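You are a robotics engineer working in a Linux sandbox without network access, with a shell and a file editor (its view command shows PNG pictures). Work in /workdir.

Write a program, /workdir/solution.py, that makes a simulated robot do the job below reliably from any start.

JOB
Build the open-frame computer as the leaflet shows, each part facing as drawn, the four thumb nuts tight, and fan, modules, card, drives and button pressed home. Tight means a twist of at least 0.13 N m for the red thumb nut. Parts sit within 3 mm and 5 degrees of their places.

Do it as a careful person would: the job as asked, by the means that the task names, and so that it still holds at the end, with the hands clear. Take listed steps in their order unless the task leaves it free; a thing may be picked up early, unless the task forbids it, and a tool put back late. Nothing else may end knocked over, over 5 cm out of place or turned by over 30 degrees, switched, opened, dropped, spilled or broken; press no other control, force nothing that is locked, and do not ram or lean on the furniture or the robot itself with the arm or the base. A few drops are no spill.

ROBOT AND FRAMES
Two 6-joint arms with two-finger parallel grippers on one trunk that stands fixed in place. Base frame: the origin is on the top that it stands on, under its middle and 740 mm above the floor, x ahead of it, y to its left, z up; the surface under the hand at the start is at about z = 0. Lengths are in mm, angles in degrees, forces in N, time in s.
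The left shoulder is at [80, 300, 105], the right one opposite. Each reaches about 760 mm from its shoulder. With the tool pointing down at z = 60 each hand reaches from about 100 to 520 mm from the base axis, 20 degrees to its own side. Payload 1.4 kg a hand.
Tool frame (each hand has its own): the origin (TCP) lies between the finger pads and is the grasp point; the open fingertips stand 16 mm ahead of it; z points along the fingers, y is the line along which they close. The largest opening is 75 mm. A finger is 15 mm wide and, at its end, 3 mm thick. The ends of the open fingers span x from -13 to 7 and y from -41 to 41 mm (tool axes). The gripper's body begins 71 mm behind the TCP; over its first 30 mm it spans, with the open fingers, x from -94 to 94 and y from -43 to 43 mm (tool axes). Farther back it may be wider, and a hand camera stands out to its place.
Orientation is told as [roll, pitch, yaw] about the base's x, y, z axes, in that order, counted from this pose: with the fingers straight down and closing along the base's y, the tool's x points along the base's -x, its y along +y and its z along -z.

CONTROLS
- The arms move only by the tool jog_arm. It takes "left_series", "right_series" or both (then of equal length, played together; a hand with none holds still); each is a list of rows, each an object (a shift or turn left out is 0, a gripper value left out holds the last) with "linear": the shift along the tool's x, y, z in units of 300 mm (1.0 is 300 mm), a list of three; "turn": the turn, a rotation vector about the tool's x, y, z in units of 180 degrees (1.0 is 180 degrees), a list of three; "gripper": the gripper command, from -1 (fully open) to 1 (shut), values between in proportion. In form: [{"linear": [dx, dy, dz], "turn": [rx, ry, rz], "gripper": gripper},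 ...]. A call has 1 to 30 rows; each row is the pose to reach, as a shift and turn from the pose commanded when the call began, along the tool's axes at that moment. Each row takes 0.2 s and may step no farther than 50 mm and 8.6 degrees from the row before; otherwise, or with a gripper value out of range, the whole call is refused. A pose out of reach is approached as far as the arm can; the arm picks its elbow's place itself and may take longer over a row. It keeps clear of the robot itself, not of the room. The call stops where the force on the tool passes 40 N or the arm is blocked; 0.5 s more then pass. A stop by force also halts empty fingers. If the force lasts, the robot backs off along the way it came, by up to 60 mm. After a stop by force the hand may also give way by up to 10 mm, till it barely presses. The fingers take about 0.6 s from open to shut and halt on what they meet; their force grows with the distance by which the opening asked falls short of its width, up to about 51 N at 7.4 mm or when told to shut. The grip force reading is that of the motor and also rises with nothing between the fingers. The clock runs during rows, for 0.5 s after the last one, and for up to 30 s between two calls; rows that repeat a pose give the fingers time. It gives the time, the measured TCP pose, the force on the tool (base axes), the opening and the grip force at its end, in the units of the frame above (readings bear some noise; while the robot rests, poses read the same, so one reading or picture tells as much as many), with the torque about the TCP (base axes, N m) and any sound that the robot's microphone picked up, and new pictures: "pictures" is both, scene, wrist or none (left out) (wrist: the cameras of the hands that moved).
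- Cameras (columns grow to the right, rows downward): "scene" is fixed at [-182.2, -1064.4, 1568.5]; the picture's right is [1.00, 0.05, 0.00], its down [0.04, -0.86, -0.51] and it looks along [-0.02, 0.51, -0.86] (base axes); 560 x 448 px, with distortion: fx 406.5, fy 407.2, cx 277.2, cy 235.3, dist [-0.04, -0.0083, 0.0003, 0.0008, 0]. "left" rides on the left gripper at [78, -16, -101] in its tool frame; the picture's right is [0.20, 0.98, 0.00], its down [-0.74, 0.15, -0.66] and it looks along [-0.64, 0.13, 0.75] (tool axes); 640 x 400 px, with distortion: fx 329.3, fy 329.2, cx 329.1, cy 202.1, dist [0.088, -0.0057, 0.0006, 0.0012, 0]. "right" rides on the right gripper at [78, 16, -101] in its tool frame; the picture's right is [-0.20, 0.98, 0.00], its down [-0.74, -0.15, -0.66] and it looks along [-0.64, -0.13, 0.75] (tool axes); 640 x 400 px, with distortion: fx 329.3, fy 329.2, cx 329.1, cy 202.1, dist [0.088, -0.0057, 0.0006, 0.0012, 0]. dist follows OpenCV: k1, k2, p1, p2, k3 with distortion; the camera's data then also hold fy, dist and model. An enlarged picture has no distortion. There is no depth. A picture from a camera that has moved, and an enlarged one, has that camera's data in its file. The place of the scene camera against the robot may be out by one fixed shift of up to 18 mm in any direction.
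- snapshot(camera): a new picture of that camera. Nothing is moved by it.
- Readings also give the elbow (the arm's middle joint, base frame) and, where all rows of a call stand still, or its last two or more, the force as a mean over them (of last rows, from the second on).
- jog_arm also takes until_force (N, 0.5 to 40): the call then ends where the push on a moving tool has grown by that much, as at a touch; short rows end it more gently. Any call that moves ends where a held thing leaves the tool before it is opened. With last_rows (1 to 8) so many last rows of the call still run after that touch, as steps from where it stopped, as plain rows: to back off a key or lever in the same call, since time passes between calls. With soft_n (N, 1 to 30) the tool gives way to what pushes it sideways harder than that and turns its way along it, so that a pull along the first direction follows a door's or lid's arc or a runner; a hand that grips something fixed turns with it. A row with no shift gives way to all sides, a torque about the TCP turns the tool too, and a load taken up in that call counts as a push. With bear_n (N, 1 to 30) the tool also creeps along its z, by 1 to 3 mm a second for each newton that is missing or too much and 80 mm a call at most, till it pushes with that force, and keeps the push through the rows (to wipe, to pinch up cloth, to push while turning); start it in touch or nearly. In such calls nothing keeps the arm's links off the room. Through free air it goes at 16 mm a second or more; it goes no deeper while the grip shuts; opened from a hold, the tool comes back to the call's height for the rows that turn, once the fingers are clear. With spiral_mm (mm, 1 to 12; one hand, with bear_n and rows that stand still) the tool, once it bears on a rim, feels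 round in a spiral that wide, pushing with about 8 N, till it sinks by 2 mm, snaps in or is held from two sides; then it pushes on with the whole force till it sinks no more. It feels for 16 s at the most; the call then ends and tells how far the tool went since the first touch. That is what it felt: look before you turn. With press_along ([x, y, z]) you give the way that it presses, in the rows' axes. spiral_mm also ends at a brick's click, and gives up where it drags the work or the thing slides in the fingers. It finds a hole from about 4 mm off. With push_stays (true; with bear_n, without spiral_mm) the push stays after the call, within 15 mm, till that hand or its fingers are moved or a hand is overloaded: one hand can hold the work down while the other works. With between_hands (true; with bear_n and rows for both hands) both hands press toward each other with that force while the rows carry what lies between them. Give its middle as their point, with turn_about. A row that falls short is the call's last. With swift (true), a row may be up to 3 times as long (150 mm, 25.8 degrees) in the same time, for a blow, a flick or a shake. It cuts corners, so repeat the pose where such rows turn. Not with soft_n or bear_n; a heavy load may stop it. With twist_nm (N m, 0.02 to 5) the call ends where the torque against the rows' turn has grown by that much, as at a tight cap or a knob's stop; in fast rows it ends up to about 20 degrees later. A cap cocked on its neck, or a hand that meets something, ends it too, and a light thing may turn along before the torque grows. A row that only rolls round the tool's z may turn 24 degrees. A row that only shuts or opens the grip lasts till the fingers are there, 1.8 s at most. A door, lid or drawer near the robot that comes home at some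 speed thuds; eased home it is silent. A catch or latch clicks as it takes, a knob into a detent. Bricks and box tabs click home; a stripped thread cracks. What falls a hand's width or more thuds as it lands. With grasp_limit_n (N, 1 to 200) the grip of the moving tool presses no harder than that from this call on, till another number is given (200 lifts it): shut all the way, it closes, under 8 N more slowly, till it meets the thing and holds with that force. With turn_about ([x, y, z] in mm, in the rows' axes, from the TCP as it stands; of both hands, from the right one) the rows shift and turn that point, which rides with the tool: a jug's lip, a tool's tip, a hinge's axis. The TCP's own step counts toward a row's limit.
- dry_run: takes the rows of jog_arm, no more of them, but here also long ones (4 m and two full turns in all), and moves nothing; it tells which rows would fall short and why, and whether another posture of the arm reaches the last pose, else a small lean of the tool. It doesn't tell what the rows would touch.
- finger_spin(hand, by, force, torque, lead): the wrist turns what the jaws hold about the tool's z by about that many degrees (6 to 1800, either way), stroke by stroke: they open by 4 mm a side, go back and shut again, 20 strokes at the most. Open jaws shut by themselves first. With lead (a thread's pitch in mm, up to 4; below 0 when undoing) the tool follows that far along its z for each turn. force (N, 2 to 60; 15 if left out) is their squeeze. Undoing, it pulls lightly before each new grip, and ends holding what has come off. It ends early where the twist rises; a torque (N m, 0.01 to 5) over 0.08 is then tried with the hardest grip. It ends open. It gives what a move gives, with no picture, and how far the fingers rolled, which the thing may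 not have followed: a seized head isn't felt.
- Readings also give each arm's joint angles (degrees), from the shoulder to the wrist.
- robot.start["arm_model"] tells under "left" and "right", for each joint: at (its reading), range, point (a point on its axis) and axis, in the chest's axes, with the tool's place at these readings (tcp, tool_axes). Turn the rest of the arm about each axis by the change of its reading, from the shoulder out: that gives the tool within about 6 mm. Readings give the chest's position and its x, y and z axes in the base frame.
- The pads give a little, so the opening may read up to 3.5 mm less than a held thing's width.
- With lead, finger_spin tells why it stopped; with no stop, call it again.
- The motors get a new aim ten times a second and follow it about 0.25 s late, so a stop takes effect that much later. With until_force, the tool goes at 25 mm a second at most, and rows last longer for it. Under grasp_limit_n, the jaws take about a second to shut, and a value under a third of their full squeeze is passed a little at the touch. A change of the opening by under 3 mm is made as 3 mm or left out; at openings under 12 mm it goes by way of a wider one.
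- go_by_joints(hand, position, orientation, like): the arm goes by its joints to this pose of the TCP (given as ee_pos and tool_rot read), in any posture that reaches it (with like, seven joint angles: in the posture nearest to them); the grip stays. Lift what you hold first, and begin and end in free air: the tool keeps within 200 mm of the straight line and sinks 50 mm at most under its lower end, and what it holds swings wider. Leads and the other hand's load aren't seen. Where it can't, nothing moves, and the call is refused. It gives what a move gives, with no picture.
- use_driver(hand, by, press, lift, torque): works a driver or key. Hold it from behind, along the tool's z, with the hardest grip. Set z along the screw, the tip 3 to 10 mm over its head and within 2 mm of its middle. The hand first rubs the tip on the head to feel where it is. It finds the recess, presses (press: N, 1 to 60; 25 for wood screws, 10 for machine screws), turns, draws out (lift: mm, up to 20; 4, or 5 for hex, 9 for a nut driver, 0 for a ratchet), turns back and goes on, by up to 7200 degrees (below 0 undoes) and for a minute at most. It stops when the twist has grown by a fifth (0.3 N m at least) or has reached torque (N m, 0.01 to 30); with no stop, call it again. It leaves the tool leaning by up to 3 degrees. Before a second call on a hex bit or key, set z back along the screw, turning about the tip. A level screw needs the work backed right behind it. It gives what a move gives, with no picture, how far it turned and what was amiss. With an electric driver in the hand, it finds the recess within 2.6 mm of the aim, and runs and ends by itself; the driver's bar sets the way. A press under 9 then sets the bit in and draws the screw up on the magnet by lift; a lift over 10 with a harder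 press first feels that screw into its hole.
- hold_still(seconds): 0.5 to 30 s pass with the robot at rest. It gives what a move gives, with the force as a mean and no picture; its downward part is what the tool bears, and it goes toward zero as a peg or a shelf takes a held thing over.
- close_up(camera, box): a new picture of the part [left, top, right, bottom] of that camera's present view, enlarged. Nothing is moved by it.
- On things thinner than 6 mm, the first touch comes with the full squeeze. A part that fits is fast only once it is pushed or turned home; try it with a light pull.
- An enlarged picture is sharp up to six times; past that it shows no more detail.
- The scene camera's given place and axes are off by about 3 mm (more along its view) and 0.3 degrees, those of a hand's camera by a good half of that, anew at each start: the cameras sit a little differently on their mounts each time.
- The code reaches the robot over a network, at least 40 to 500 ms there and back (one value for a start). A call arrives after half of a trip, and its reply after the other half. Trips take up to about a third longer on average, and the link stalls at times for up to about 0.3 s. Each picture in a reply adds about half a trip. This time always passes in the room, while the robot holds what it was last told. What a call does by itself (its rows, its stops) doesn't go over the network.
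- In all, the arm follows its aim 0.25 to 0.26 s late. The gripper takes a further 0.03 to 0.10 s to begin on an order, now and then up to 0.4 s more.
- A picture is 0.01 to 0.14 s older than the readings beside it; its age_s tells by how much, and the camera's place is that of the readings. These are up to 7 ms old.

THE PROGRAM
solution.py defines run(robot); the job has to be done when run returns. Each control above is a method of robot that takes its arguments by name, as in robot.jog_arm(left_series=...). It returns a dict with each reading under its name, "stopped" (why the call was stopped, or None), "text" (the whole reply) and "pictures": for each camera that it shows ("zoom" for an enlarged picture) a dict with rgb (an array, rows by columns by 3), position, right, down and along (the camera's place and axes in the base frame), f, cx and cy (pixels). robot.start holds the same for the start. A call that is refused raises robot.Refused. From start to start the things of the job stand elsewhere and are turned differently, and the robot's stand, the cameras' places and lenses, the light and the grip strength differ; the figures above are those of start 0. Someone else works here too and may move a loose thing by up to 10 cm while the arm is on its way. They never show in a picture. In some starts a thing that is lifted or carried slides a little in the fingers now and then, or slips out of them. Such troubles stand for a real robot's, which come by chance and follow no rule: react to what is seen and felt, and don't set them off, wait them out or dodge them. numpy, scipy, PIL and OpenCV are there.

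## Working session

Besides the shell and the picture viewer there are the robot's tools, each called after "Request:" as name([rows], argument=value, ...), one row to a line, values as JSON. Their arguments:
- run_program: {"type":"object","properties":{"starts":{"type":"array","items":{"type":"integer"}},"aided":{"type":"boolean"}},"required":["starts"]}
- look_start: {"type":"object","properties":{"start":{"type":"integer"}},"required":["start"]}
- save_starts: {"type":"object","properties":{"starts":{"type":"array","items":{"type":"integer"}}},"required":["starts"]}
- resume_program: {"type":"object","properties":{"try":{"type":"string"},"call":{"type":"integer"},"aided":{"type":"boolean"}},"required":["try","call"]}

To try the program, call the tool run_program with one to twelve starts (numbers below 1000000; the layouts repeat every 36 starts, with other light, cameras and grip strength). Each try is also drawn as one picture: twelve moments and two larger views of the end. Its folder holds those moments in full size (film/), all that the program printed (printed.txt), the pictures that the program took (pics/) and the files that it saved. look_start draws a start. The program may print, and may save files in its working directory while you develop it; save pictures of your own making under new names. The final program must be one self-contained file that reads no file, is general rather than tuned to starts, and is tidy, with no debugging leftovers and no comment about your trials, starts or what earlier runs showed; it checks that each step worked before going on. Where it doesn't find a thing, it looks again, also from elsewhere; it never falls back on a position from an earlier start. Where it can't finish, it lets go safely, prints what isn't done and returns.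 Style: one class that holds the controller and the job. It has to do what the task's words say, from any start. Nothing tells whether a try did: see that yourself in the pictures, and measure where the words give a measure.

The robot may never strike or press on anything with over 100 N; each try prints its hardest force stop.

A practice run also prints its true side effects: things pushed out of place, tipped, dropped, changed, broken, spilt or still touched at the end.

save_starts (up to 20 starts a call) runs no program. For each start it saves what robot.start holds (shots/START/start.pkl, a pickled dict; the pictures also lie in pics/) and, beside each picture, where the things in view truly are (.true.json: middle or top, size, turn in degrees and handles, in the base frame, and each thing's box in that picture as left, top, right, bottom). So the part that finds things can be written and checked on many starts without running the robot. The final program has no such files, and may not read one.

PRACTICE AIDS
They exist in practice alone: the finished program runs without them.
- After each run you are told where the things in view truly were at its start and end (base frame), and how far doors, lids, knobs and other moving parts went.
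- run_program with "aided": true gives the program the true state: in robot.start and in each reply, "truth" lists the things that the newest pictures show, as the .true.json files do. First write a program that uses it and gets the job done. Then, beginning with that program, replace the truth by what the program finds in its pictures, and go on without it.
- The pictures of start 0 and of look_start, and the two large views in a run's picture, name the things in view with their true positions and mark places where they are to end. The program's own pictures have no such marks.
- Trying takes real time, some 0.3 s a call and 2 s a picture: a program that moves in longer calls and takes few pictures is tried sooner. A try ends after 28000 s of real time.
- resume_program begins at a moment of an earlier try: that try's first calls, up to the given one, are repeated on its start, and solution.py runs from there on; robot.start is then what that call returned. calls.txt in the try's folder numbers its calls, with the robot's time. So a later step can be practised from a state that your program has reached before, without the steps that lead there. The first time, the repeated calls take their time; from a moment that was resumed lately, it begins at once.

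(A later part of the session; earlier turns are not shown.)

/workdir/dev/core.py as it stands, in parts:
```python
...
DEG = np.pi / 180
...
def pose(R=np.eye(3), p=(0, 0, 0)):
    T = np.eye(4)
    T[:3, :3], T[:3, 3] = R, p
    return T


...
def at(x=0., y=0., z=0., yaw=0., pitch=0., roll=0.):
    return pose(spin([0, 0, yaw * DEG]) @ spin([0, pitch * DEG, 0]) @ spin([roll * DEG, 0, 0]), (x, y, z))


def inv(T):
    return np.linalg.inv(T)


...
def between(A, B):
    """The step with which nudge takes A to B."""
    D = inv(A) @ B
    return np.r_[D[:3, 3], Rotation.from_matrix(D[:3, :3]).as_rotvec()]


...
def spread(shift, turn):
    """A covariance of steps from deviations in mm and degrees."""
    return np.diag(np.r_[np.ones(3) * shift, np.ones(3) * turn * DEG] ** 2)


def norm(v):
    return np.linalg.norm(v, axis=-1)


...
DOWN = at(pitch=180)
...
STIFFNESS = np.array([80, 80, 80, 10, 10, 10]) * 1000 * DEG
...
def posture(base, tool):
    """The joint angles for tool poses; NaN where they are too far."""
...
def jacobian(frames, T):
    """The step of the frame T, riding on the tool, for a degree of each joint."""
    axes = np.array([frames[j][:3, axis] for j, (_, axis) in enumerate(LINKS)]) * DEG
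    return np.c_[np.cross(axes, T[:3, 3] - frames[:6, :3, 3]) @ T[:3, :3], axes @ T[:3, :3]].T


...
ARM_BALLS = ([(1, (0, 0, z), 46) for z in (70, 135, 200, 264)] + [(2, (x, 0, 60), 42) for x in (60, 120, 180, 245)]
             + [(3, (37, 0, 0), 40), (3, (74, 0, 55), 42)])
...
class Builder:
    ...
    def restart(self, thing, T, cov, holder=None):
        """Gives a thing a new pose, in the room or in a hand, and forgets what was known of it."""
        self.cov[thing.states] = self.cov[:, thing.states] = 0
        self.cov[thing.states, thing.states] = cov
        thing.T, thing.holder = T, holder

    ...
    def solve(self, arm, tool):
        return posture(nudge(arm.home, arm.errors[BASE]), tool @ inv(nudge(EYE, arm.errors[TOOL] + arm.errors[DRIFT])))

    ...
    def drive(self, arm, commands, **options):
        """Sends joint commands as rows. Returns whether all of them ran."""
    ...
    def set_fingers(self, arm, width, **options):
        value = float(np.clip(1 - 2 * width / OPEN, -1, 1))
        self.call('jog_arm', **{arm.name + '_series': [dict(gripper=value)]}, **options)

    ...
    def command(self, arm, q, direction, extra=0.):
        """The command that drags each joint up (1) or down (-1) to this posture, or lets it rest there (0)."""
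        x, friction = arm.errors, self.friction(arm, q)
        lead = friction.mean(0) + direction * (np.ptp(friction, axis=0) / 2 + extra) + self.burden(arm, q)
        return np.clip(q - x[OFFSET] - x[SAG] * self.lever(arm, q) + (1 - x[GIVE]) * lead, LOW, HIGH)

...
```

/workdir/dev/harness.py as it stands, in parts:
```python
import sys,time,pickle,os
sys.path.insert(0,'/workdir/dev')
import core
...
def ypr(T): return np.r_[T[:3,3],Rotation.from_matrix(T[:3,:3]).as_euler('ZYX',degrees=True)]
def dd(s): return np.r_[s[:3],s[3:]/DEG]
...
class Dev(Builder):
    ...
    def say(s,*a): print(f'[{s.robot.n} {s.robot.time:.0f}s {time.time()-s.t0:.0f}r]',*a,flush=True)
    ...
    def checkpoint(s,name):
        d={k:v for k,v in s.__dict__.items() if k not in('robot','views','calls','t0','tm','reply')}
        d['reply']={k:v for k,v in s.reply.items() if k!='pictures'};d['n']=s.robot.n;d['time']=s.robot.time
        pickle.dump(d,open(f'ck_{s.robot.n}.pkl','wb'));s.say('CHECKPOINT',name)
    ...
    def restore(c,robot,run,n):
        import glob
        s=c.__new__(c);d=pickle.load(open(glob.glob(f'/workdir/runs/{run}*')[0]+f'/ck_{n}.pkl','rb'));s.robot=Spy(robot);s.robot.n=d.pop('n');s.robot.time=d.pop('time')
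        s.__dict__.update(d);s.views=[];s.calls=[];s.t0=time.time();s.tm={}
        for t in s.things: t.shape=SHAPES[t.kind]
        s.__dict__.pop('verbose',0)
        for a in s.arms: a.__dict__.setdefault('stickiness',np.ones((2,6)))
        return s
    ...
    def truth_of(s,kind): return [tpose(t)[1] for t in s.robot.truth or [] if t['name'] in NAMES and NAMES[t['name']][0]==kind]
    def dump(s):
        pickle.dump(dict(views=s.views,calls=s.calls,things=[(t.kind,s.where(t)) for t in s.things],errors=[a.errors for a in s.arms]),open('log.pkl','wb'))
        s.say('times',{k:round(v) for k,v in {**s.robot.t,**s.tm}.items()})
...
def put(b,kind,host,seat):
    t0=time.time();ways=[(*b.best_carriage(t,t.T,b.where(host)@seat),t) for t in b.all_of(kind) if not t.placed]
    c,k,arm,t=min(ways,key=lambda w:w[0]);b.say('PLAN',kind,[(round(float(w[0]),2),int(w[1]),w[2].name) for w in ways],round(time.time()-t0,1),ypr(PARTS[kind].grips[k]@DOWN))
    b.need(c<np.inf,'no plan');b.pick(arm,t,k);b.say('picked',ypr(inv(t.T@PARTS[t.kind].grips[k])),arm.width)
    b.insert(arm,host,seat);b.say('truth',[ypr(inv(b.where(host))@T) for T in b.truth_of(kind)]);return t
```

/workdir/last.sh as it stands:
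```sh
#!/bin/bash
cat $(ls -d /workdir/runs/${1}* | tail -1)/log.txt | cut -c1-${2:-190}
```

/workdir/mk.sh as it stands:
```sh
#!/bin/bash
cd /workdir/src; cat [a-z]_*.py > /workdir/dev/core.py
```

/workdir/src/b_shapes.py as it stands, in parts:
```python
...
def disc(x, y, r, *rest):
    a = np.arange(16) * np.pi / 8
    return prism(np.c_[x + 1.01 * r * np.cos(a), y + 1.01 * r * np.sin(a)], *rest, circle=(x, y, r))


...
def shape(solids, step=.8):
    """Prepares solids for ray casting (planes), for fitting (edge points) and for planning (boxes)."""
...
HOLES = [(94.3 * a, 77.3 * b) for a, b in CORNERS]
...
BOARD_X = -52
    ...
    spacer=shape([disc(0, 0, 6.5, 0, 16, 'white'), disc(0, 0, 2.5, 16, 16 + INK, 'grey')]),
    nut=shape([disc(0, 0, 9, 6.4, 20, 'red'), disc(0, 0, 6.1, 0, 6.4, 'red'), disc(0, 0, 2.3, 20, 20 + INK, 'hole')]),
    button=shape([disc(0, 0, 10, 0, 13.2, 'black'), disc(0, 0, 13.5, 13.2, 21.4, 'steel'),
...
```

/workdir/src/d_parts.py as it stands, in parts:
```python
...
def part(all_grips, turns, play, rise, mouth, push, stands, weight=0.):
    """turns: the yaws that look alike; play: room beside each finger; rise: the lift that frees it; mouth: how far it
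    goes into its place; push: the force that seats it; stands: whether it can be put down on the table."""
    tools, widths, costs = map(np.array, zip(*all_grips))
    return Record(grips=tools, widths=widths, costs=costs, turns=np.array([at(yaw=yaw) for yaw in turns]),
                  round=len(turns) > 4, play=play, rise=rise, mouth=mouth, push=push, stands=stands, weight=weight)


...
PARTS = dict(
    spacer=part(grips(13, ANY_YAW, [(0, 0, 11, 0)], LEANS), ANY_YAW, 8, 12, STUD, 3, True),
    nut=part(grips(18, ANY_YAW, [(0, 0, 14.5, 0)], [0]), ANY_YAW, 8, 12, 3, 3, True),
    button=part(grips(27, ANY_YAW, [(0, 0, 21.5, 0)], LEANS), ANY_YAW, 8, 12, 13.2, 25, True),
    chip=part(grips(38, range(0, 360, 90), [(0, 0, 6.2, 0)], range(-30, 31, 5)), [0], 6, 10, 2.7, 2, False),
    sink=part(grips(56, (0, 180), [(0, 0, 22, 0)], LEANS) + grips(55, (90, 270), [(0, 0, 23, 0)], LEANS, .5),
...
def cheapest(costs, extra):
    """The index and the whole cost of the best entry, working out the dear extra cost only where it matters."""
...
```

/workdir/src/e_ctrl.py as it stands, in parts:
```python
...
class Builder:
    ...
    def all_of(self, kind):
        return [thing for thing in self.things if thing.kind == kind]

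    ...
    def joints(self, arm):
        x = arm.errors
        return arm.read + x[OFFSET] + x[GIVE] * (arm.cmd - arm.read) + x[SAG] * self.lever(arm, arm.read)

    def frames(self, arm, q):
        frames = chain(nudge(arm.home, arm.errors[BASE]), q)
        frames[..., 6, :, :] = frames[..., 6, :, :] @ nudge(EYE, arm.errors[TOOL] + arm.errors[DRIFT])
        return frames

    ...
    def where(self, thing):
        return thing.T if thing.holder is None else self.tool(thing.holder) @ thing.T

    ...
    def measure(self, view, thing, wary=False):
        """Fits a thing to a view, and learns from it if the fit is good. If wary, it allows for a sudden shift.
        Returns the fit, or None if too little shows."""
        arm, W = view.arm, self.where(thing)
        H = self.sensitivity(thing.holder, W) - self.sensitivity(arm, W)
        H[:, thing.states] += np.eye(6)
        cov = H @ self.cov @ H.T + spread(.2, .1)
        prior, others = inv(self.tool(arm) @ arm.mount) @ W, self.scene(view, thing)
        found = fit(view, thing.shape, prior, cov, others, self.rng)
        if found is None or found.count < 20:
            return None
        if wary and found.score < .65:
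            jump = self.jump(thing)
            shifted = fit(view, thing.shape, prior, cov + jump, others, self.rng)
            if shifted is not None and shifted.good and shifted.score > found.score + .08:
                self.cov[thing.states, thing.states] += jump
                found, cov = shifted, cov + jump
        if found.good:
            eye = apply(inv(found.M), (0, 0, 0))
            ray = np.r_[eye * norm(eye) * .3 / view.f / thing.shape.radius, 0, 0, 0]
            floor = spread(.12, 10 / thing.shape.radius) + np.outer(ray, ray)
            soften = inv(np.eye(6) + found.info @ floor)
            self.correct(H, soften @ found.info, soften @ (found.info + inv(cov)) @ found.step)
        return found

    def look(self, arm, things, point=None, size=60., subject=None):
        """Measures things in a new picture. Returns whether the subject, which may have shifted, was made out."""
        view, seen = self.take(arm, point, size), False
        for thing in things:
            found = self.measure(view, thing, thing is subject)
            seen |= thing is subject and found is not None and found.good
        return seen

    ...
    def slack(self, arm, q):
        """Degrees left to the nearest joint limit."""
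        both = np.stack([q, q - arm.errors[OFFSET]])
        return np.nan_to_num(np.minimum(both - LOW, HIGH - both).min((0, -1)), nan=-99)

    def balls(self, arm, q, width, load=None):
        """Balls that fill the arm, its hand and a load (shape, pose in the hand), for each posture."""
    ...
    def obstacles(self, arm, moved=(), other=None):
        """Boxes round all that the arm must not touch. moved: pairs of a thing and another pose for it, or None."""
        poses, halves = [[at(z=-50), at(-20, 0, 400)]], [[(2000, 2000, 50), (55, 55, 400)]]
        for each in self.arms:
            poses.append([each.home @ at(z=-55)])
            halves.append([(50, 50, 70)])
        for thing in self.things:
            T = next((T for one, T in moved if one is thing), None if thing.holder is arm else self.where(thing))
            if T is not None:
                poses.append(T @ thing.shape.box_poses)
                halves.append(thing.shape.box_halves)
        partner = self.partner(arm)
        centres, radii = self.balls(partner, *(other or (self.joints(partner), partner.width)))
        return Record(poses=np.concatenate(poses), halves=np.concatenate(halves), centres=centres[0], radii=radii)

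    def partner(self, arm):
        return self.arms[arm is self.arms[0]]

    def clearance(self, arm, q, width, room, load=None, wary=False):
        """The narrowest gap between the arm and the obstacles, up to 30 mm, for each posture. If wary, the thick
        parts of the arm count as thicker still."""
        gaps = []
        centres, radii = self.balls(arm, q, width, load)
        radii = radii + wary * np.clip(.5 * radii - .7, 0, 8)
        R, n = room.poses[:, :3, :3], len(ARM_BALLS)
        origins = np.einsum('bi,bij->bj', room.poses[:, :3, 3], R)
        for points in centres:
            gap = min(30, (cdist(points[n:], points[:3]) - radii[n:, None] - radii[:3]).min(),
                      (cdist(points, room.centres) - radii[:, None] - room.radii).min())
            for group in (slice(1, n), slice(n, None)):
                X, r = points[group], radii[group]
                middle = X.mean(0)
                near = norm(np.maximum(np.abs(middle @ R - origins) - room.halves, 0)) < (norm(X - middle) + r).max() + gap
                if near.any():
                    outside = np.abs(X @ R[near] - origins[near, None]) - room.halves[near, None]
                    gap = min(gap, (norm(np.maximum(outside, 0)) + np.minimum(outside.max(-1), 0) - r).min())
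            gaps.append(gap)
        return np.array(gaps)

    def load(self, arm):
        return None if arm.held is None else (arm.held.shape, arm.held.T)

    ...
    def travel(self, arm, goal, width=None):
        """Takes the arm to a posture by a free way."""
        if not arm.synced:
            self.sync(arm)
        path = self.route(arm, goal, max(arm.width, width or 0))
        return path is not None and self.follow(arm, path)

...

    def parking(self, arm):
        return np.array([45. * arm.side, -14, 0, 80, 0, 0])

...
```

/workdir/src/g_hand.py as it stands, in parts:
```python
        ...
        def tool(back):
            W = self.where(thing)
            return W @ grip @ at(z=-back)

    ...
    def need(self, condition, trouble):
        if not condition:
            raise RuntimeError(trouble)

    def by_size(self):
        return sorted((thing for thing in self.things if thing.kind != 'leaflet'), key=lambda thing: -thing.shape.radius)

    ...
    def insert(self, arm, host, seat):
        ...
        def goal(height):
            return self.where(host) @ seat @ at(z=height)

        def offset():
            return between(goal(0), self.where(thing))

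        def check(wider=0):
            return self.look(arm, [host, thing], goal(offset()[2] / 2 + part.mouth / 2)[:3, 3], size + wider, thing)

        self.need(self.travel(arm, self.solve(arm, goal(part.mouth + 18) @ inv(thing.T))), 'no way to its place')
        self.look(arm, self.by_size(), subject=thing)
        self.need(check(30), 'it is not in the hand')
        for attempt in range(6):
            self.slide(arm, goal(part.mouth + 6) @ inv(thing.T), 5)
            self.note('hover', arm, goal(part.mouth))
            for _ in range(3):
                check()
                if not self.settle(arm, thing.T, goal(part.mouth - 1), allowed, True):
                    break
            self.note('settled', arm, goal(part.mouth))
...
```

View /tmp/m.png

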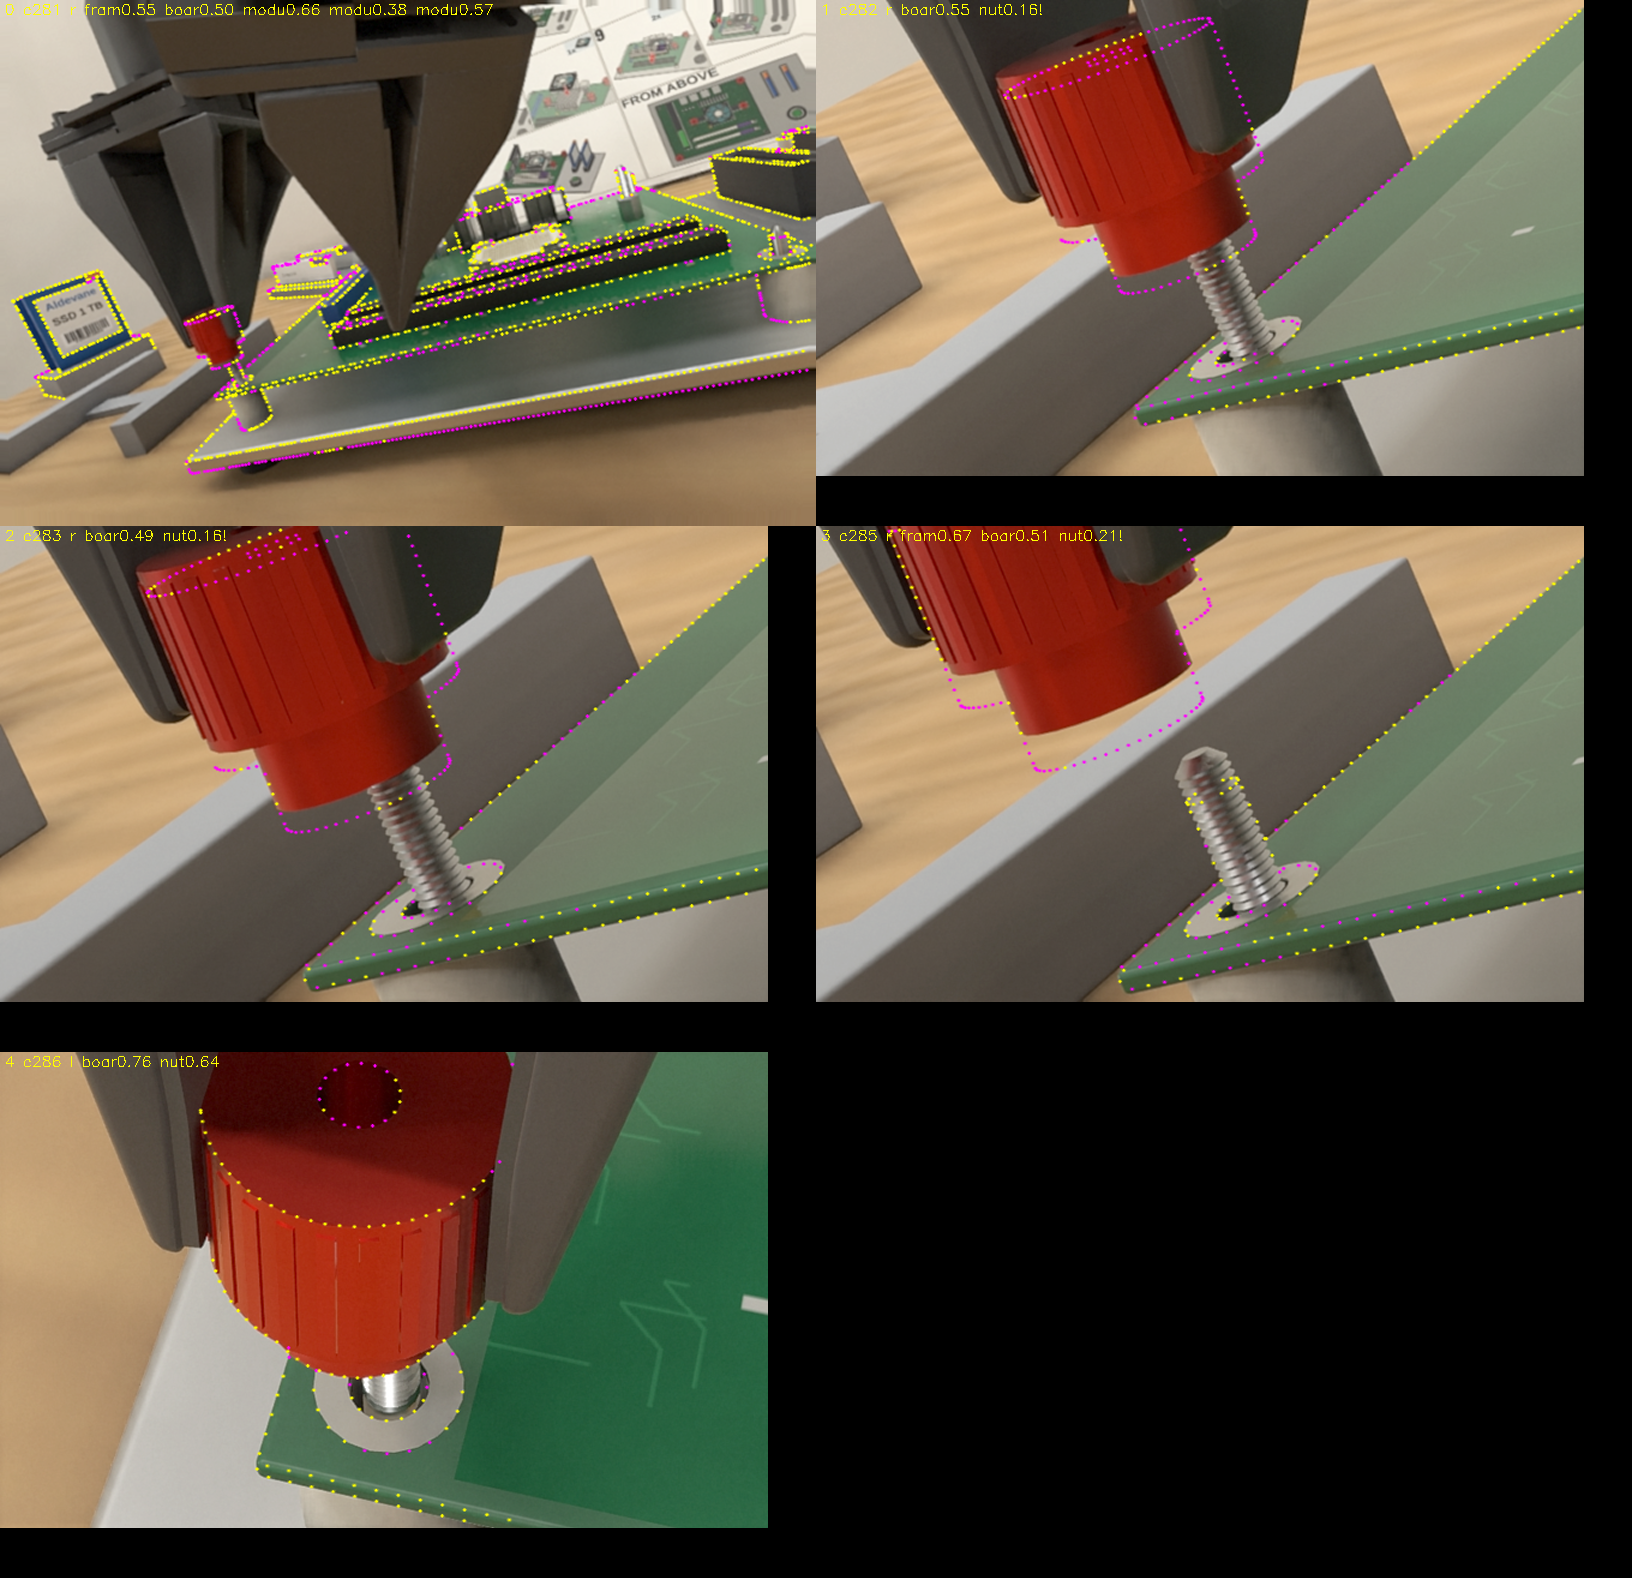

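```bash
cd /workdir; python - <<'E'
import re
p='src/e_ctrl.py';s=open(p).read()
s=s.replace("""            ray = np.r_[eye * norm(eye) * .3 / view.f / thing.shape.radius, 0, 0, 0]""","""            ray = np.r_[eye * (norm(eye) * .3 / view.f + .35) / thing.shape.radius, 0, 0, 0]""")
old=s[s.index("    def clearance("):s.index("    def load(self")]
new='''    def clearance(self, arm, q, width, room, load=None, wary=False):
        """The narrowest gap between the arm and the obstacles, up to 30 mm, for each posture. If wary, the thick
        parts of the arm count as thicker still."""
        centres, radii = self.balls(arm, q, width, load)
        radii, n = radii + wary * np.clip(.5 * radii - .7, 0, 8), len(ARM_BALLS)
        return np.array([min((cdist(points[n:], points[:3]) - radii[n:, None] - radii[:3]).min(),
                             gap(room, points[1:n], radii[1:n]), gap(room, points[n:], radii[n:])) for points in centres])

'''
s=s.replace(old,new)
s=s.replace("""        return Record(poses=np.concatenate(poses), halves=np.concatenate(halves), centres=centres[0], radii=radii)""",
"""        back = inv(np.concatenate(poses))
        return Record(turns=back[:, :3, :3].transpose(0, 2, 1), shifts=back[:, :3, 3], halves=np.concatenate(halves),
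                      centres=centres[0], radii=radii)""")
s=s.replace('''    def parking(self, arm):''','''    def watch(self, arm, point, thing):
        """Puts the arm's camera where it sees a point from another side than the other arm's does, if it can."""
        other, room = self.partner(arm), self.obstacles(arm, [(thing, None)])
        bearing = np.arctan2(*(point - arm.home[:3, 3])[1::-1]) / DEG
        q = self.rng.uniform([bearing - 60, -50, -40, -70, -60, -100], [bearing + 60, 50, 60, 75, 60, 100], (8000, 6))
        tools = self.frames(arm, q)[:, 6]
        cameras = tools @ arm.mount
        distance = norm(point - cameras[:, :3, 3])
        sight = (point - cameras[:, :3, 3]) / distance[:, None]
        seen, first = np.einsum('ni,nij->nj', sight, cameras[:, :3, :3]), point - (self.tool(other) @ other.mount)[:3, 3]
        usable = ((self.slack(arm, q) > 6) & (np.abs(seen[:, 0]) < .5) & (np.abs(seen[:, 1] + .18) < .16) & (seen[:, 2] > 0)
                  & (sight[:, 2] < -.22) & (norm(tools[:, :2, 3] - point[:2]) > 170) & (tools[:, 2, 3] > 70))
        costs = distance / 120 + 5 * (sight @ first / norm(first)) ** 2 + 2 * sight[:, 2] ** 2 + norm(q - self.joints(arm)) / 200

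        def hindrance(k):
            line = point - sight[k] * np.geomspace(7, distance[k], 50)[:, None]
            if self.clearance(arm, q[k], arm.width, room)[0] < 28:
                return np.inf
            return np.clip(3 - gap(room, line, .08 * norm(line - point)), 0, 8)

        (k,), cost = cheapest(np.where(usable, costs, np.inf), hindrance)
        return cost < np.inf and self.travel(arm, q[k])

    def parking(self, arm):''')
open(p,'w').write(s)
p='src/d_parts.py';s=open(p).read()
s=s.rstrip('\n')+'''


def gap(room, centres, radii):
    """The narrowest gap between balls and the boxes and balls of a room, up to 30 mm."""
    least, middle = min(30, (cdist(centres, room.centres) - radii[:, None] - room.radii).min()), centres.mean(0)
    near = (norm(np.maximum(np.abs(middle @ room.turns + room.shifts) - room.halves, 0))
            < (norm(centres - middle) + radii).max() + least)
    outside = np.abs(centres @ room.turns[near] + room.shifts[near, None]) - room.halves[near, None]
    return (norm(np.maximum(outside, 0)) + np.minimum(outside.max(-1), 0) - radii).min(initial=least)


'''
open(p,'w').write(s)
p='src/g_hand.py';s=open(p).read()
s=s.replace("""            return self.look(arm, [host, thing], goal(offset()[2] / 2 + part.mouth / 2)[:3, 3], size + wider, thing)
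""","""            point = goal(offset()[2] / 2 + part.mouth / 2)[:3, 3]
            return any([self.look(eye, hosts + [thing], point, size + wider, thing) for eye in eyes])
""")
s=s.replace("""        self.look(arm, self.by_size(), subject=thing)
        self.need(check(30)""","""        hosts = self.all_of('frame') + [one for one in self.all_of('board') if one.placed]
        eyes = [arm] + [self.partner(arm)] * int(self.watch(self.partner(arm), goal(part.mouth + 5)[:3, 3], thing))
        for eye in eyes:
            self.look(eye, self.by_size(), subject=thing)
        self.need(check(30)""")
open(p,'w').write(s)
p='src/b_shapes.py';s=open(p).read()
s=s.replace("nut=shape([disc(0, 0, 9, 6.4, 20, 'red')","nut=shape([disc(0, 0, 8.8, 6.4, 20, 'red')")
open(p,'w').write(s)
E
./mk.sh; cat > solution.py <<'E'
import sys; sys.path.insert(0,'/workdir/dev')
from harness import *
def run(robot):
    b=Dev.restore(robot,'018_start21',250);b.cheat=True;b.verbose=1
    try:
        fr=b.all_of('frame')[0];bo=b.all_of('board')[0]
        PARTS['nut'].mouth=12.4
        t=put(b,'nut',fr,at(BOARD_X+HOLES[0][0],HOLES[0][1],17.6))
        b.checkpoint('nut')
    finally: b.dump()
E
```

```text
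(no output)
```

Request:
resume_program(try="018_start21", call=250, aided=true)

```text
start 21: the program ran to its end; ended at 470 s after 38 calls; force stops 0; side effects: oc nut2 is still touched; picture: runs/022_start21/film.png
truly, at the start (base frame, mm): open frame middle [304.0, 52.0, 23.0], turned -88.0 degrees; green motherboard middle [305.0, 353.0, 36.0], turned -89.0 degrees; white spacer middle [496.0, -165.0, 8.0], turned 57.0 degrees; white spacer middle [415.0, -162.0, 8.0], turned 138.0 degrees; red thumb nut middle [393.0, -204.0, 10.0], turned -73.0 degrees; red thumb nut middle [389.0, -319.0, 10.0], turned -37.0 degrees; heat sink fan middle [272.0, 607.0, 8.0], turned 88.0 degrees; ram module middle [529.0, 335.0, 21.0], turned -121.0 degrees; ram module middle [562.0, 315.0, 21.0], turned -121.0 degrees; graphics card middle [280.0, -466.0, 42.0], turned -117.0 degrees; solid-state drive middle [409.0, 527.0, 54.0], turned -111.0 degrees; solid-state drive middle [423.0, 565.0, 54.0], turned -111.0 degrees; start button middle [483.0, -120.0, 12.0], turned 91.0 degrees; module stand middle [546.0, 325.0, 5.0], turned -121.0 degrees; card stand middle [283.0, -469.0, 8.0], turned -117.0 degrees; drive stand middle [416.0, 546.0, 11.0], turned -111.0 degrees
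truly, at the end (base frame, mm): open frame middle [304.0, 52.0, 23.0], turned -88.0 degrees; green motherboard middle [302.0, 104.0, 48.0], turned -88.0 degrees; white spacer middle [382.0, 206.0, 24.0], turned 76.0 degrees; white spacer middle [228.0, 8.0, 24.0], turned -177.0 degrees; white spacer middle [222.0, 196.0, 24.0], turned -130.0 degrees; heat sink middle [179.0, -282.0, 18.0], turned 96.0 degrees; red thumb nut middle [222.0, 195.0, 48.0], turned 0.0 degrees; heat sink fan middle [272.0, 607.0, 8.0], turned 88.0 degrees; ram module middle [562.0, 315.0, 21.0], turned -121.0 degrees; graphics card middle [280.0, -466.0, 42.0], turned -117.0 degrees; solid-state drive middle [409.0, 527.0, 54.0], turned -111.0 degrees; motherboard rest middle [305.0, 353.0, 10.0], turned -89.0 degrees; drive stand middle [416.0, 546.0, 11.0], turned -111.0 degrees; computer leaflet middle [632.0, 10.0, 133.0], turned -90.0 degrees
```

```bash
cd /workdir; ./last.sh 022 200
```

```text
[250 414s 0r] PLAN nut [(inf, 0, 'left'), (inf, 0, 'left'), (1.03, 7, 'left'), (0.79, 0, 'left')] 0.3 [-0.   0.  23.5  0.  -0.   0. ]
[261 432s 6r]    settle 3 3 [-0.07 -0.01 -2.32  0.21  0.11  0.13] -> [-0.13 -0.13  0.55 -0.13  0.04 -0.09]
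[264 435s 7r] picked [ 0.04  0.01  0.6  -0.   -0.3   0.19] 16.8
    v5 fan score 0.27 n 70 step [-0.02  0.24 -0.27 -0.01  0.04  0.04] BAD
[272 454s 17r]   hover nut [-0.03  0.1   6.33 -0.21 -0.2   0.27] F [0.8, 0.6, 0.4] w 16.8 v7
[278 460s 20r]    settle 4 4 [-0.11  0.82  6.97 -0.17 -0.2   0.37] -> [ 1.82 -0.96  7.08 -0.22 -0.18  6.41]
[280 460s 21r]   settled nut [ 1.93 -0.67  5.91 -0.26 -0.22  6.41] F [1.7, -0.2, 0.5] w 16.8 v11
[281 463s 22r]   dipped nut [-1.41  1.24 -6.93  1.78  3.31  6.37] F [-1.7, 0.7, -1.2] w 16.8 v11
    v13 nut score 0.28 n 164 step [ 0.55 -0.44 -0.36  0.17 -0.59 -0.01] BAD
[283 463s 24r]   seen nut [-1.08  0.78 -7.12  1.57  3.14  6.31] F [-1.7, 0.7, -1.2] w 16.8 v13
[284 466s 25r]   down nut [-0.04  0.11  5.11 -0.33 -0.14  0.8 ] F [3.7, -1.1, 7.1] w 16.8 v13
[285 468s 27r]   pressed nut [-0.13 -0.03  5.17 -0.45 -0.55  0.55] F [1.8, -0.9, 12.2] w 16.8 v13
[288 469s 29r]   seen nut [ 0.13  0.15  4.88 -0.24 -0.45  0.36] F [1.6, -0.5, 8.4] w 16.8 v15
[288 469s 29r] truth [array([-145.73,  -76.67,   22.93,   88.19,    0.07,    0.04])]
[288 469s 29r] CHECKPOINT nut
[288 469s 29r] times {'jog_arm': 16, 'snapshot': 2, 'close_up': 6, 'route': 0, 'fit': 4}
```

```bash
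cd /workdir; cat > solution.py <<'E'
import sys; sys.path.insert(0,'/workdir/dev')
from harness import *
def sweep(b,arm,A,T,angles,push=0):
    q=b.solve(arm,np.array([A@at(yaw=-a)@T for a in angles]));assert b.slack(arm,q).min()>0,b.slack(arm,q)
    last=b.joints(arm);cm=[]
    for g in q:
        d=np.clip((g-last)/.1,-1,1);last=g
        cm.append(b.command(arm,g,d)-push*jacobian(b.frames(arm,g),pose(p=A[:3,3]))[2]/DEG/STIFFNESS)
    b.drive(arm,cm+cm[-1:]);r=b.reply
    b.say('sweep',angles[-1],dd(between(A@at(yaw=-angles[-1])@T,b.tool(arm))),'F',r['left_force'],r['left_ft_torque'],arm.cmd-arm.read,arm.width,r['left_grip_force'])
def run(robot):
    b=Dev.restore(robot,'022_start21',288);b.cheat=True;b.verbose=1
    try:
        fr=b.all_of('frame')[0];bo=b.all_of('board')[0];arm,other=b.arms;t=arm.held
        S=at(BOARD_X+HOLES[0][0],HOLES[0][1],17.6)
        def see(eyes=b.arms):
            for e in eyes: b.look(e,[fr,bo,t],b.where(t)[:3,3]+[0,0,5],70,t)
            b.say('  nut',ypr(inv(fr.T@S)@b.where(t)),[ypr(inv(fr.T@S)@T)[:4] for T in b.truth_of('nut') if norm(T[:2,3]-b.where(t)[:2,3])<20])
        A=fr.T@S@at(z=4.9);yaw=ypr(inv(A)@b.tool(arm)@DOWN)[3];T=at(z=23.5,yaw=yaw)@DOWN
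        sweep(b,arm,A,T,np.linspace(0,130,20),3);see()
        b.set_fingers(arm,30);W=b.where(t);arm.held=None;b.restart(t,W,spread(.5,1));see()
        for it in range(10):
            A=fr.T@S@at(z=(inv(fr.T@S)@t.T)[2,3])
            sweep(b,arm,A,T,np.linspace(130,-60,27))
            b.set_fingers(arm,0,grasp_limit_n=15)
            sweep(b,arm,A,T,np.linspace(-60,130,27),2)
            b.set_fingers(arm,30);b.cov[t.states,t.states]+=spread([.2,.2,1.5],.2);see()
        b.checkpoint('nut')
    finally: b.dump()
E
```

```text
(no output)
```

Request:
resume_program(try="022_start21", call=288, aided=true)

```text
start 21: the program ran to its end; ended at 638 s after 66 calls; force stops 0; side effects: none; picture: runs/023_start21/film.png
truly, at the start (base frame, mm): open frame middle [304.0, 52.0, 23.0], turned -88.0 degrees; green motherboard middle [305.0, 353.0, 36.0], turned -89.0 degrees; white spacer middle [496.0, -165.0, 8.0], turned 57.0 degrees; white spacer middle [415.0, -162.0, 8.0], turned 138.0 degrees; red thumb nut middle [393.0, -204.0, 10.0], turned -73.0 degrees; red thumb nut middle [389.0, -319.0, 10.0], turned -37.0 degrees; heat sink fan middle [272.0, 607.0, 8.0], turned 88.0 degrees; ram module middle [529.0, 335.0, 21.0], turned -121.0 degrees; ram module middle [562.0, 315.0, 21.0], turned -121.0 degrees; graphics card middle [280.0, -466.0, 42.0], turned -117.0 degrees; solid-state drive middle [409.0, 527.0, 54.0], turned -111.0 degrees; solid-state drive middle [423.0, 565.0, 54.0], turned -111.0 degrees; start button middle [483.0, -120.0, 12.0], turned 91.0 degrees; module stand middle [546.0, 325.0, 5.0], turned -121.0 degrees; card stand middle [283.0, -469.0, 8.0], turned -117.0 degrees; drive stand middle [416.0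, 546.0, 11.0], turned -111.0 degrees
truly, at the end (base frame, mm): open frame middle [304.0, 52.0, 23.0], turned -88.0 degrees; green motherboard middle [302.0, 104.0, 48.0], turned -88.0 degrees; white spacer middle [227.0, 8.0, 24.0], turned -177.0 degrees; heat sink middle [179.0, -282.0, 18.0], turned 96.0 degrees; red thumb nut middle [435.0, 70.0, 10.0], turned -36.0 degrees; red thumb nut middle [393.0, -204.0, 10.0], turned -73.0 degrees; red thumb nut middle [222.0, 195.0, 44.0], turned -151.0 degrees; red thumb nut middle [389.0, -319.0, 10.0], turned -37.0 degrees; heat sink fan middle [272.0, 607.0, 8.0], turned 88.0 degrees; graphics card middle [280.0, -466.0, 42.0], turned -117.0 degrees; solid-state drive middle [409.0, 527.0, 54.0], turned -111.0 degrees; start button middle [483.0, -120.0, 12.0], turned 91.0 degrees; motherboard rest middle [305.0, 353.0, 10.0], turned -89.0 degrees; drive stand middle [416.0, 546.0, 11.0], turned -111.0 degrees; computer leaflet middle [632.0, 10.0, 133.0], turned -90.0 degrees
```

```bash
cd /workdir; ./last.sh 023 200
```

```text
[289 475s 3r] sweep 130.0 [ 1.59 -0.01  0.53  0.15  0.11 -0.57] F [3.3, -1.9, 0.7] [-0.01, -0.03, 0.08] [-0.69 -0.86  1.24  0.68 -0.95  0.94] 16.7 53.7
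    v1 nut score 0.29 n 164 step [ 0.42  0.32 -0.4   0.1   0.09  0.01] BAD
[291 475s 5r]   nut [ -0.52   0.16   5.19 -39.27   0.57   0.2 ] [array([  0.58,   0.63,   5.31, -41.81])]
    v3 nut score 0.28 n 165 step [-0.79  0.12  0.91 -0.04  0.18 -0.02] BAD
[294 476s 6r]   nut [  0.37  -0.58   3.78 -40.01   0.69  -0.47] [array([  0.69,   0.89,   5.32, -41.82])]
[295 483s 8r] sweep -60.0 [ 2.77  0.66 -1.64  0.02  0.15  0.7 ] F [2.3, -2.4, 0.3] [-0.03, 0.02, -0.04] [ 0.61 -0.57  0.77  0.39  0.25 -1.1 ] 29.8 0.1
[297 492s 12r] sweep 130.0 [ 2.81  0.43 -0.73  0.25  0.81 -0.98] F [1.9, -1.7, 2.0] [0.02, -0.05, 0.11] [-0.55 -1.05  1.48  0.3  -1.26  1.45] 16.8 10.4
    v5 nut score 0.27 n 161 step [-0.56  0.03  0.99  0.09 -0.01 -0.01] BAD
[300 492s 14r]   nut [  0.42  -0.33   3.39 -40.01   0.77  -0.51] [array([  0.69,   0.9 ,   4.31, 125.18])]
[301 500s 15r] sweep -60.0 [ 0.96  0.21 -0.14 -0.1   0.12  0.39] F [1.9, -1.3, 0.8] [-0.01, -0.06, -0.03] [ 0.37 -0.85  0.67  0.69  0.09 -1.06] 29.8 0.0
[303 508s 20r] sweep 130.0 [ 2.46 -0.04  0.21 -0.07  0.42 -0.68] F [3.3, -1.3, 1.8] [0.02, -0.08, 0.1] [-0.67 -0.6   1.    0.65 -0.97  1.04] 16.3 14.9
    v7 nut score 0.32 n 163 step [-0.43 -0.03  0.9   0.2   0.14 -0.  ] BAD
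[306 509s 22r]   nut [  0.37  -0.27   3.12 -40.01   0.79  -0.6 ] [array([  0.69,   0.91,   4.31, -61.82])]
[307 516s 23r] sweep -60.0 [ 0.67 -0.86 -0.37 -0.    0.11  0.62] F [2.5, -2.7, 1.2] [-0.02, -0.02, -0.03] [ 0.35 -0.97  0.86  0.68  0.1  -1.36] 30.4 0.1
[309 524s 27r] sweep 130.0 [ 1.64 -0.08  0.06 -0.16  0.12 -0.68] F [2.3, -1.4, 2.0] [0.01, -0.05, 0.04] [-0.67 -0.46  0.98  0.66 -0.73  1.03] 16.3 11.9
    v9 nut score 0.30 n 164 step [-0.42  0.01  0.86  0.19  0.18 -0.  ] BAD
[312 525s 29r]   nut [  0.27  -0.27   2.76 -40.01   0.82  -0.7 ] [array([  0.68,   0.91,   4.31, 116.18])]
[313 532s 30r] sweep -60.0 [ 1.27 -0.29 -0.28 -0.1   0.22  0.74] F [2.2, -1.9, 0.7] [-0.03, -0.04, 0.0] [ 0.35 -1.01  0.88  0.59  0.16 -1.49] 30.4 0.1
[315 540s 35r] sweep 130.0 [ 0.79  0.27  0.45 -0.13  0.48 -0.69] F [2.7, -1.1, 2.1] [-0.01, -0.04, 0.06] [-0.29 -0.68  1.    0.79 -1.05  1.52] 16.3 11.8
    v11 nut score 0.28 n 162 step [-0.33 -0.04  0.6   0.1   0.28 -0.  ] BAD
[318 541s 37r]   nut [  0.26  -0.17   2.69 -40.01   0.84  -0.78] [array([  0.68,   0.91,   3.3 , -63.82])]
[319 548s 38r] sweep -60.0 [-0.27 -0.83 -1.25 -0.12  0.09  0.25] F [2.9, -1.6, 1.1] [0.0, -0.02, -0.06] [ 0.29 -0.96  1.07  0.39 -0.01 -1.03] 30.4 0.0
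[321 556s 43r] sweep 130.0 [ 1.33 -0.03  0.36  0.23  0.49 -0.74] F [3.1, -0.9, 1.4] [-0.05, -0.09, 0.07] [-0.41 -0.93  1.21  0.51 -1.03  1.39] 16.3 13.4
    v13 nut score 0.33 n 162 step [-0.23  0.03  0.5   0.29  0.37 -0.  ] BAD
[324 557s 45r]   nut [  0.19  -0.14   2.45 -40.01   0.84  -0.81] [array([  0.68,   0.91,   3.3 , 118.18])]
[325 564s 46r] sweep -60.0 [-0.7  -0.97 -1.22  0.21  0.19  0.55] F [1.5, -2.2, 0.3] [-0.02, -0.05, -0.04] [ 0.08 -0.81  0.92  0.62  0.15 -1.61] 30.4 0.1
[327 572s 53r] sweep 130.0 [ 0.79 -0.05  0.17 -0.43  0.21 -0.74] F [3.4, -0.6, 1.7] [-0.01, -0.04, 0.08] [-0.42 -0.27  0.8   0.89 -0.86  1.39] 16.3 12.8
    v15 nut score 0.32 n 164 step [-0.25  0.04  0.41  0.14  0.43 -0.  ] BAD
[330 573s 54r]   nut [  0.08  -0.19   2.12 -40.01   0.81  -0.9 ] [array([  0.67,   0.92,   3.3 , -63.82])]
[331 580s 56r] sweep -60.0 [ 1.74 -1.71 -1.49 -0.14  0.09  0.69] F [3.0, -1.5, 1.5] [-0.04, -0.02, -0.03] [ 0.64 -1.23  1.28  0.43 -0.02 -1.08] 30.4 0.1
[333 588s 63r] sweep 130.0 [ 1.26 -0.1  -0.55 -0.41  0.23 -0.64] F [2.2, -0.2, 2.3] [0.01, -0.1, 0.05] [-0.51 -0.21  0.92  0.7  -0.88  1.2 ] 16.4 12.5
    v17 nut score 0.32 n 161 step [-0.14  0.1   0.35  0.35  0.41 -0.  ] BAD
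[336 589s 65r]   nut [  0.03  -0.14   1.87 -40.01   0.79  -0.95] [array([  0.67,   0.92,   2.3 , 117.18])]
[337 596s 66r] sweep -60.0 [-0.17 -0.45  0.16  0.01  0.29  0.45] F [2.3, -1.6, 0.7] [0.02, -0.05, -0.07] [ 0.12 -0.97  0.73  0.8   0.14 -1.49] 30.4 0.0
[339 604s 73r] sweep 130.0 [ 1.3   0.24  0.12 -0.18  0.   -0.68] F [1.5, -1.8, 2.8] [-0.03, -0.04, 0.05] [-0.68 -0.51  1.03  0.7  -0.67  1.03] 16.3 11.4
    v19 nut score 0.30 n 161 step [-0.13  0.01  0.36  0.24  0.32 -0.  ] BAD
[342 605s 74r]   nut [ -0.08  -0.07   1.39 -40.01   0.83  -0.9 ] [array([  0.66,   0.92,   2.29, -63.82])]
[343 612s 76r] sweep -60.0 [ 1.48 -1.09 -1.16  0.09  0.18  0.56] F [2.0, -1.5, 2.0] [-0.01, -0.02, -0.03] [ 0.52 -0.89  1.02  0.52  0.1  -1.1 ] 30.4 0.1
[345 620s 83r] sweep 130.0 [ 2.03  0.24  0.28  0.08  0.69 -0.86] F [3.2, -0.2, 0.8] [-0.01, -0.09, 0.05] [-0.43 -0.88  1.15  0.63 -1.25  1.48] 16.3 11.9
    v21 nut score 0.31 n 166 step [0.04 0.09 0.13 0.37 0.32 0.  ] BAD
[348 621s 85r]   nut [ -0.08  -0.01   1.43 -40.01   0.81  -0.91] [array([  0.66,   0.92,   2.29, 118.18])]
[349 628s 87r] sweep -60.0 [ 0.51 -0.66 -2.18  0.3   0.04  0.42] F [1.2, -1.0, 0.1] [-0.02, -0.03, -0.05] [ 0.45 -0.52  0.96  0.44 -0.07 -1.03] 30.4 0.2
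[351 636s 94r] sweep 130.0 [ 1.14 -0.13 -0.29 -0.04  0.13 -1.  ] F [2.7, -1.3, 2.5] [-0.02, -0.07, 0.03] [-0.57 -0.62  1.18  0.51 -0.78  1.43] 16.3 12.6
    v23 nut score 0.28 n 163 step [0.23 0.08 0.07 0.34 0.17 0.  ] BAD
[354 637s 96r]   nut [ -0.11   0.04   1.14 -40.01   0.8   -0.9 ] [array([  0.66,   0.92,   1.29, -62.82])]
[354 637s 96r] CHECKPOINT nut
[354 637s 96r] times {'jog_arm': 80, 'close_up': 9, 'fit': 6}
```

```bash
cd /workdir
cat > solution.py <<'E'
import sys; sys.path.insert(0,'/workdir/dev')
from harness import *
def sweep(b,arm,A,T,angles,push=0,say=True):
    q=b.solve(arm,np.array([A@at(yaw=-a)@T for a in angles]));assert b.slack(arm,q).min()>0,b.slack(arm,q)
    last=b.joints(arm);cm=[]
    for g in q:
        d=np.clip((g-last)/.1,-1,1);last=g
        cm.append(b.command(arm,g,d)-push*jacobian(b.frames(arm,g),pose(p=A[:3,3]))[2]/DEG/STIFFNESS)
    b.drive(arm,cm+cm[-1:]*2);r=b.reply
    if say: b.say('sweep',angles[-1],dd(between(A@at(yaw=-angles[-1])@T,b.tool(arm))),'F',r['left_force'],r['left_ft_torque'],arm.cmd-arm.read,arm.width,r['left_grip_force'])
def run(robot):
    b=Dev.restore(robot,'023_start21',354);b.cheat=True;b.verbose=0
    try:
        fr=b.all_of('frame')[0];bo=b.all_of('board')[0];arm,other=b.arms
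        S=at(BOARD_X+HOLES[0][0],HOLES[0][1],17.6);t=min(b.all_of('nut'),key=lambda t:norm((inv(fr.T@S)@t.T)[:3,3]))
        def see(eyes=b.arms):
            for e in eyes: b.look(e,[fr,bo,t],b.where(t)[:3,3]+[0,0,5],70,t)
            b.say('  nut',ypr(inv(fr.T@S)@b.where(t)),[ypr(inv(fr.T@S)@T)[:4] for T in b.truth_of('nut') if norm(T[:2,3]-b.where(t)[:2,3])<20])
        A=fr.T@S;yaw=ypr(inv(A)@b.tool(arm)@DOWN)[3]+130;T=at(z=23.5,yaw=yaw)@DOWN
        for it,lim in enumerate([15,15,15,15,15,15,25,35,60]):
            A=fr.T@S@at(z=(inv(fr.T@S)@t.T)[2,3])
            sweep(b,arm,A,T,np.linspace(130,-60,27),say=False)
            b.set_fingers(arm,0,grasp_limit_n=lim)
            for a in ((-60,130),) if it<2 else ((-60,0),(0,65),(65,130)): sweep(b,arm,A,T,np.linspace(*a,int((a[1]-a[0])/7)),2)
            b.set_fingers(arm,30);b.cov[t.states,t.states]+=spread([.2,.2,1.5],.2);see()
            b.checkpoint('nut')
    finally: b.dump()
E
```

```text
(no output)
```

Request:
resume_program(try="023_start21", call=354, aided=true)

```text
start 21: the program ran to its end; ended at 828 s after 68 calls; force stops 0; side effects: none; picture: runs/024_start21/film.png
truly, at the start (base frame, mm): open frame middle [304.0, 52.0, 23.0], turned -88.0 degrees; green motherboard middle [305.0, 353.0, 36.0], turned -89.0 degrees; white spacer middle [496.0, -165.0, 8.0], turned 57.0 degrees; white spacer middle [415.0, -162.0, 8.0], turned 138.0 degrees; red thumb nut middle [393.0, -204.0, 10.0], turned -73.0 degrees; red thumb nut middle [389.0, -319.0, 10.0], turned -37.0 degrees; heat sink fan middle [272.0, 607.0, 8.0], turned 88.0 degrees; ram module middle [529.0, 335.0, 21.0], turned -121.0 degrees; ram module middle [562.0, 315.0, 21.0], turned -121.0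 degrees; graphics card middle [280.0, -466.0, 42.0], turned -117.0 degrees; solid-state drive middle [409.0, 527.0, 54.0], turned -111.0 degrees; solid-state drive middle [423.0, 565.0, 54.0], turned -111.0 degrees; start button middle [483.0, -120.0, 12.0], turned 91.0 degrees; module stand middle [546.0, 325.0, 5.0], turned -121.0 degrees; card stand middle [283.0, -469.0, 8.0], turned -117.0 degrees; drive stand middle [416.0, 546.0, 11.0], turned -111.0 degrees
truly, at the end (base frame, mm): open frame middle [304.0, 52.0, 23.0], turned -88.0 degrees; green motherboard middle [301.0, 104.0, 48.0], turned -88.0 degrees; white spacer middle [382.0, 206.0, 24.0], turned 76.0 degrees; white spacer middle [227.0, 8.0, 24.0], turned -177.0 degrees; white spacer middle [222.0, 196.0, 24.0], turned -130.0 degrees; heat sink middle [179.0, -282.0, 18.0], turned 96.0 degrees; red thumb nut middle [222.0, 195.0, 44.0], turned -79.0 degrees; heat sink fan middle [272.0, 607.0, 8.0], turned 88.0 degrees; graphics card middle [280.0, -466.0, 42.0], turned -117.0 degrees; solid-state drive middle [409.0, 527.0, 54.0], turned -111.0 degrees; motherboard rest middle [305.0, 353.0, 10.0], turned -89.0 degrees; drive stand middle [416.0, 546.0, 11.0], turned -111.0 degrees; computer leaflet middle [632.0, 10.0, 133.0], turned -90.0 degrees
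```

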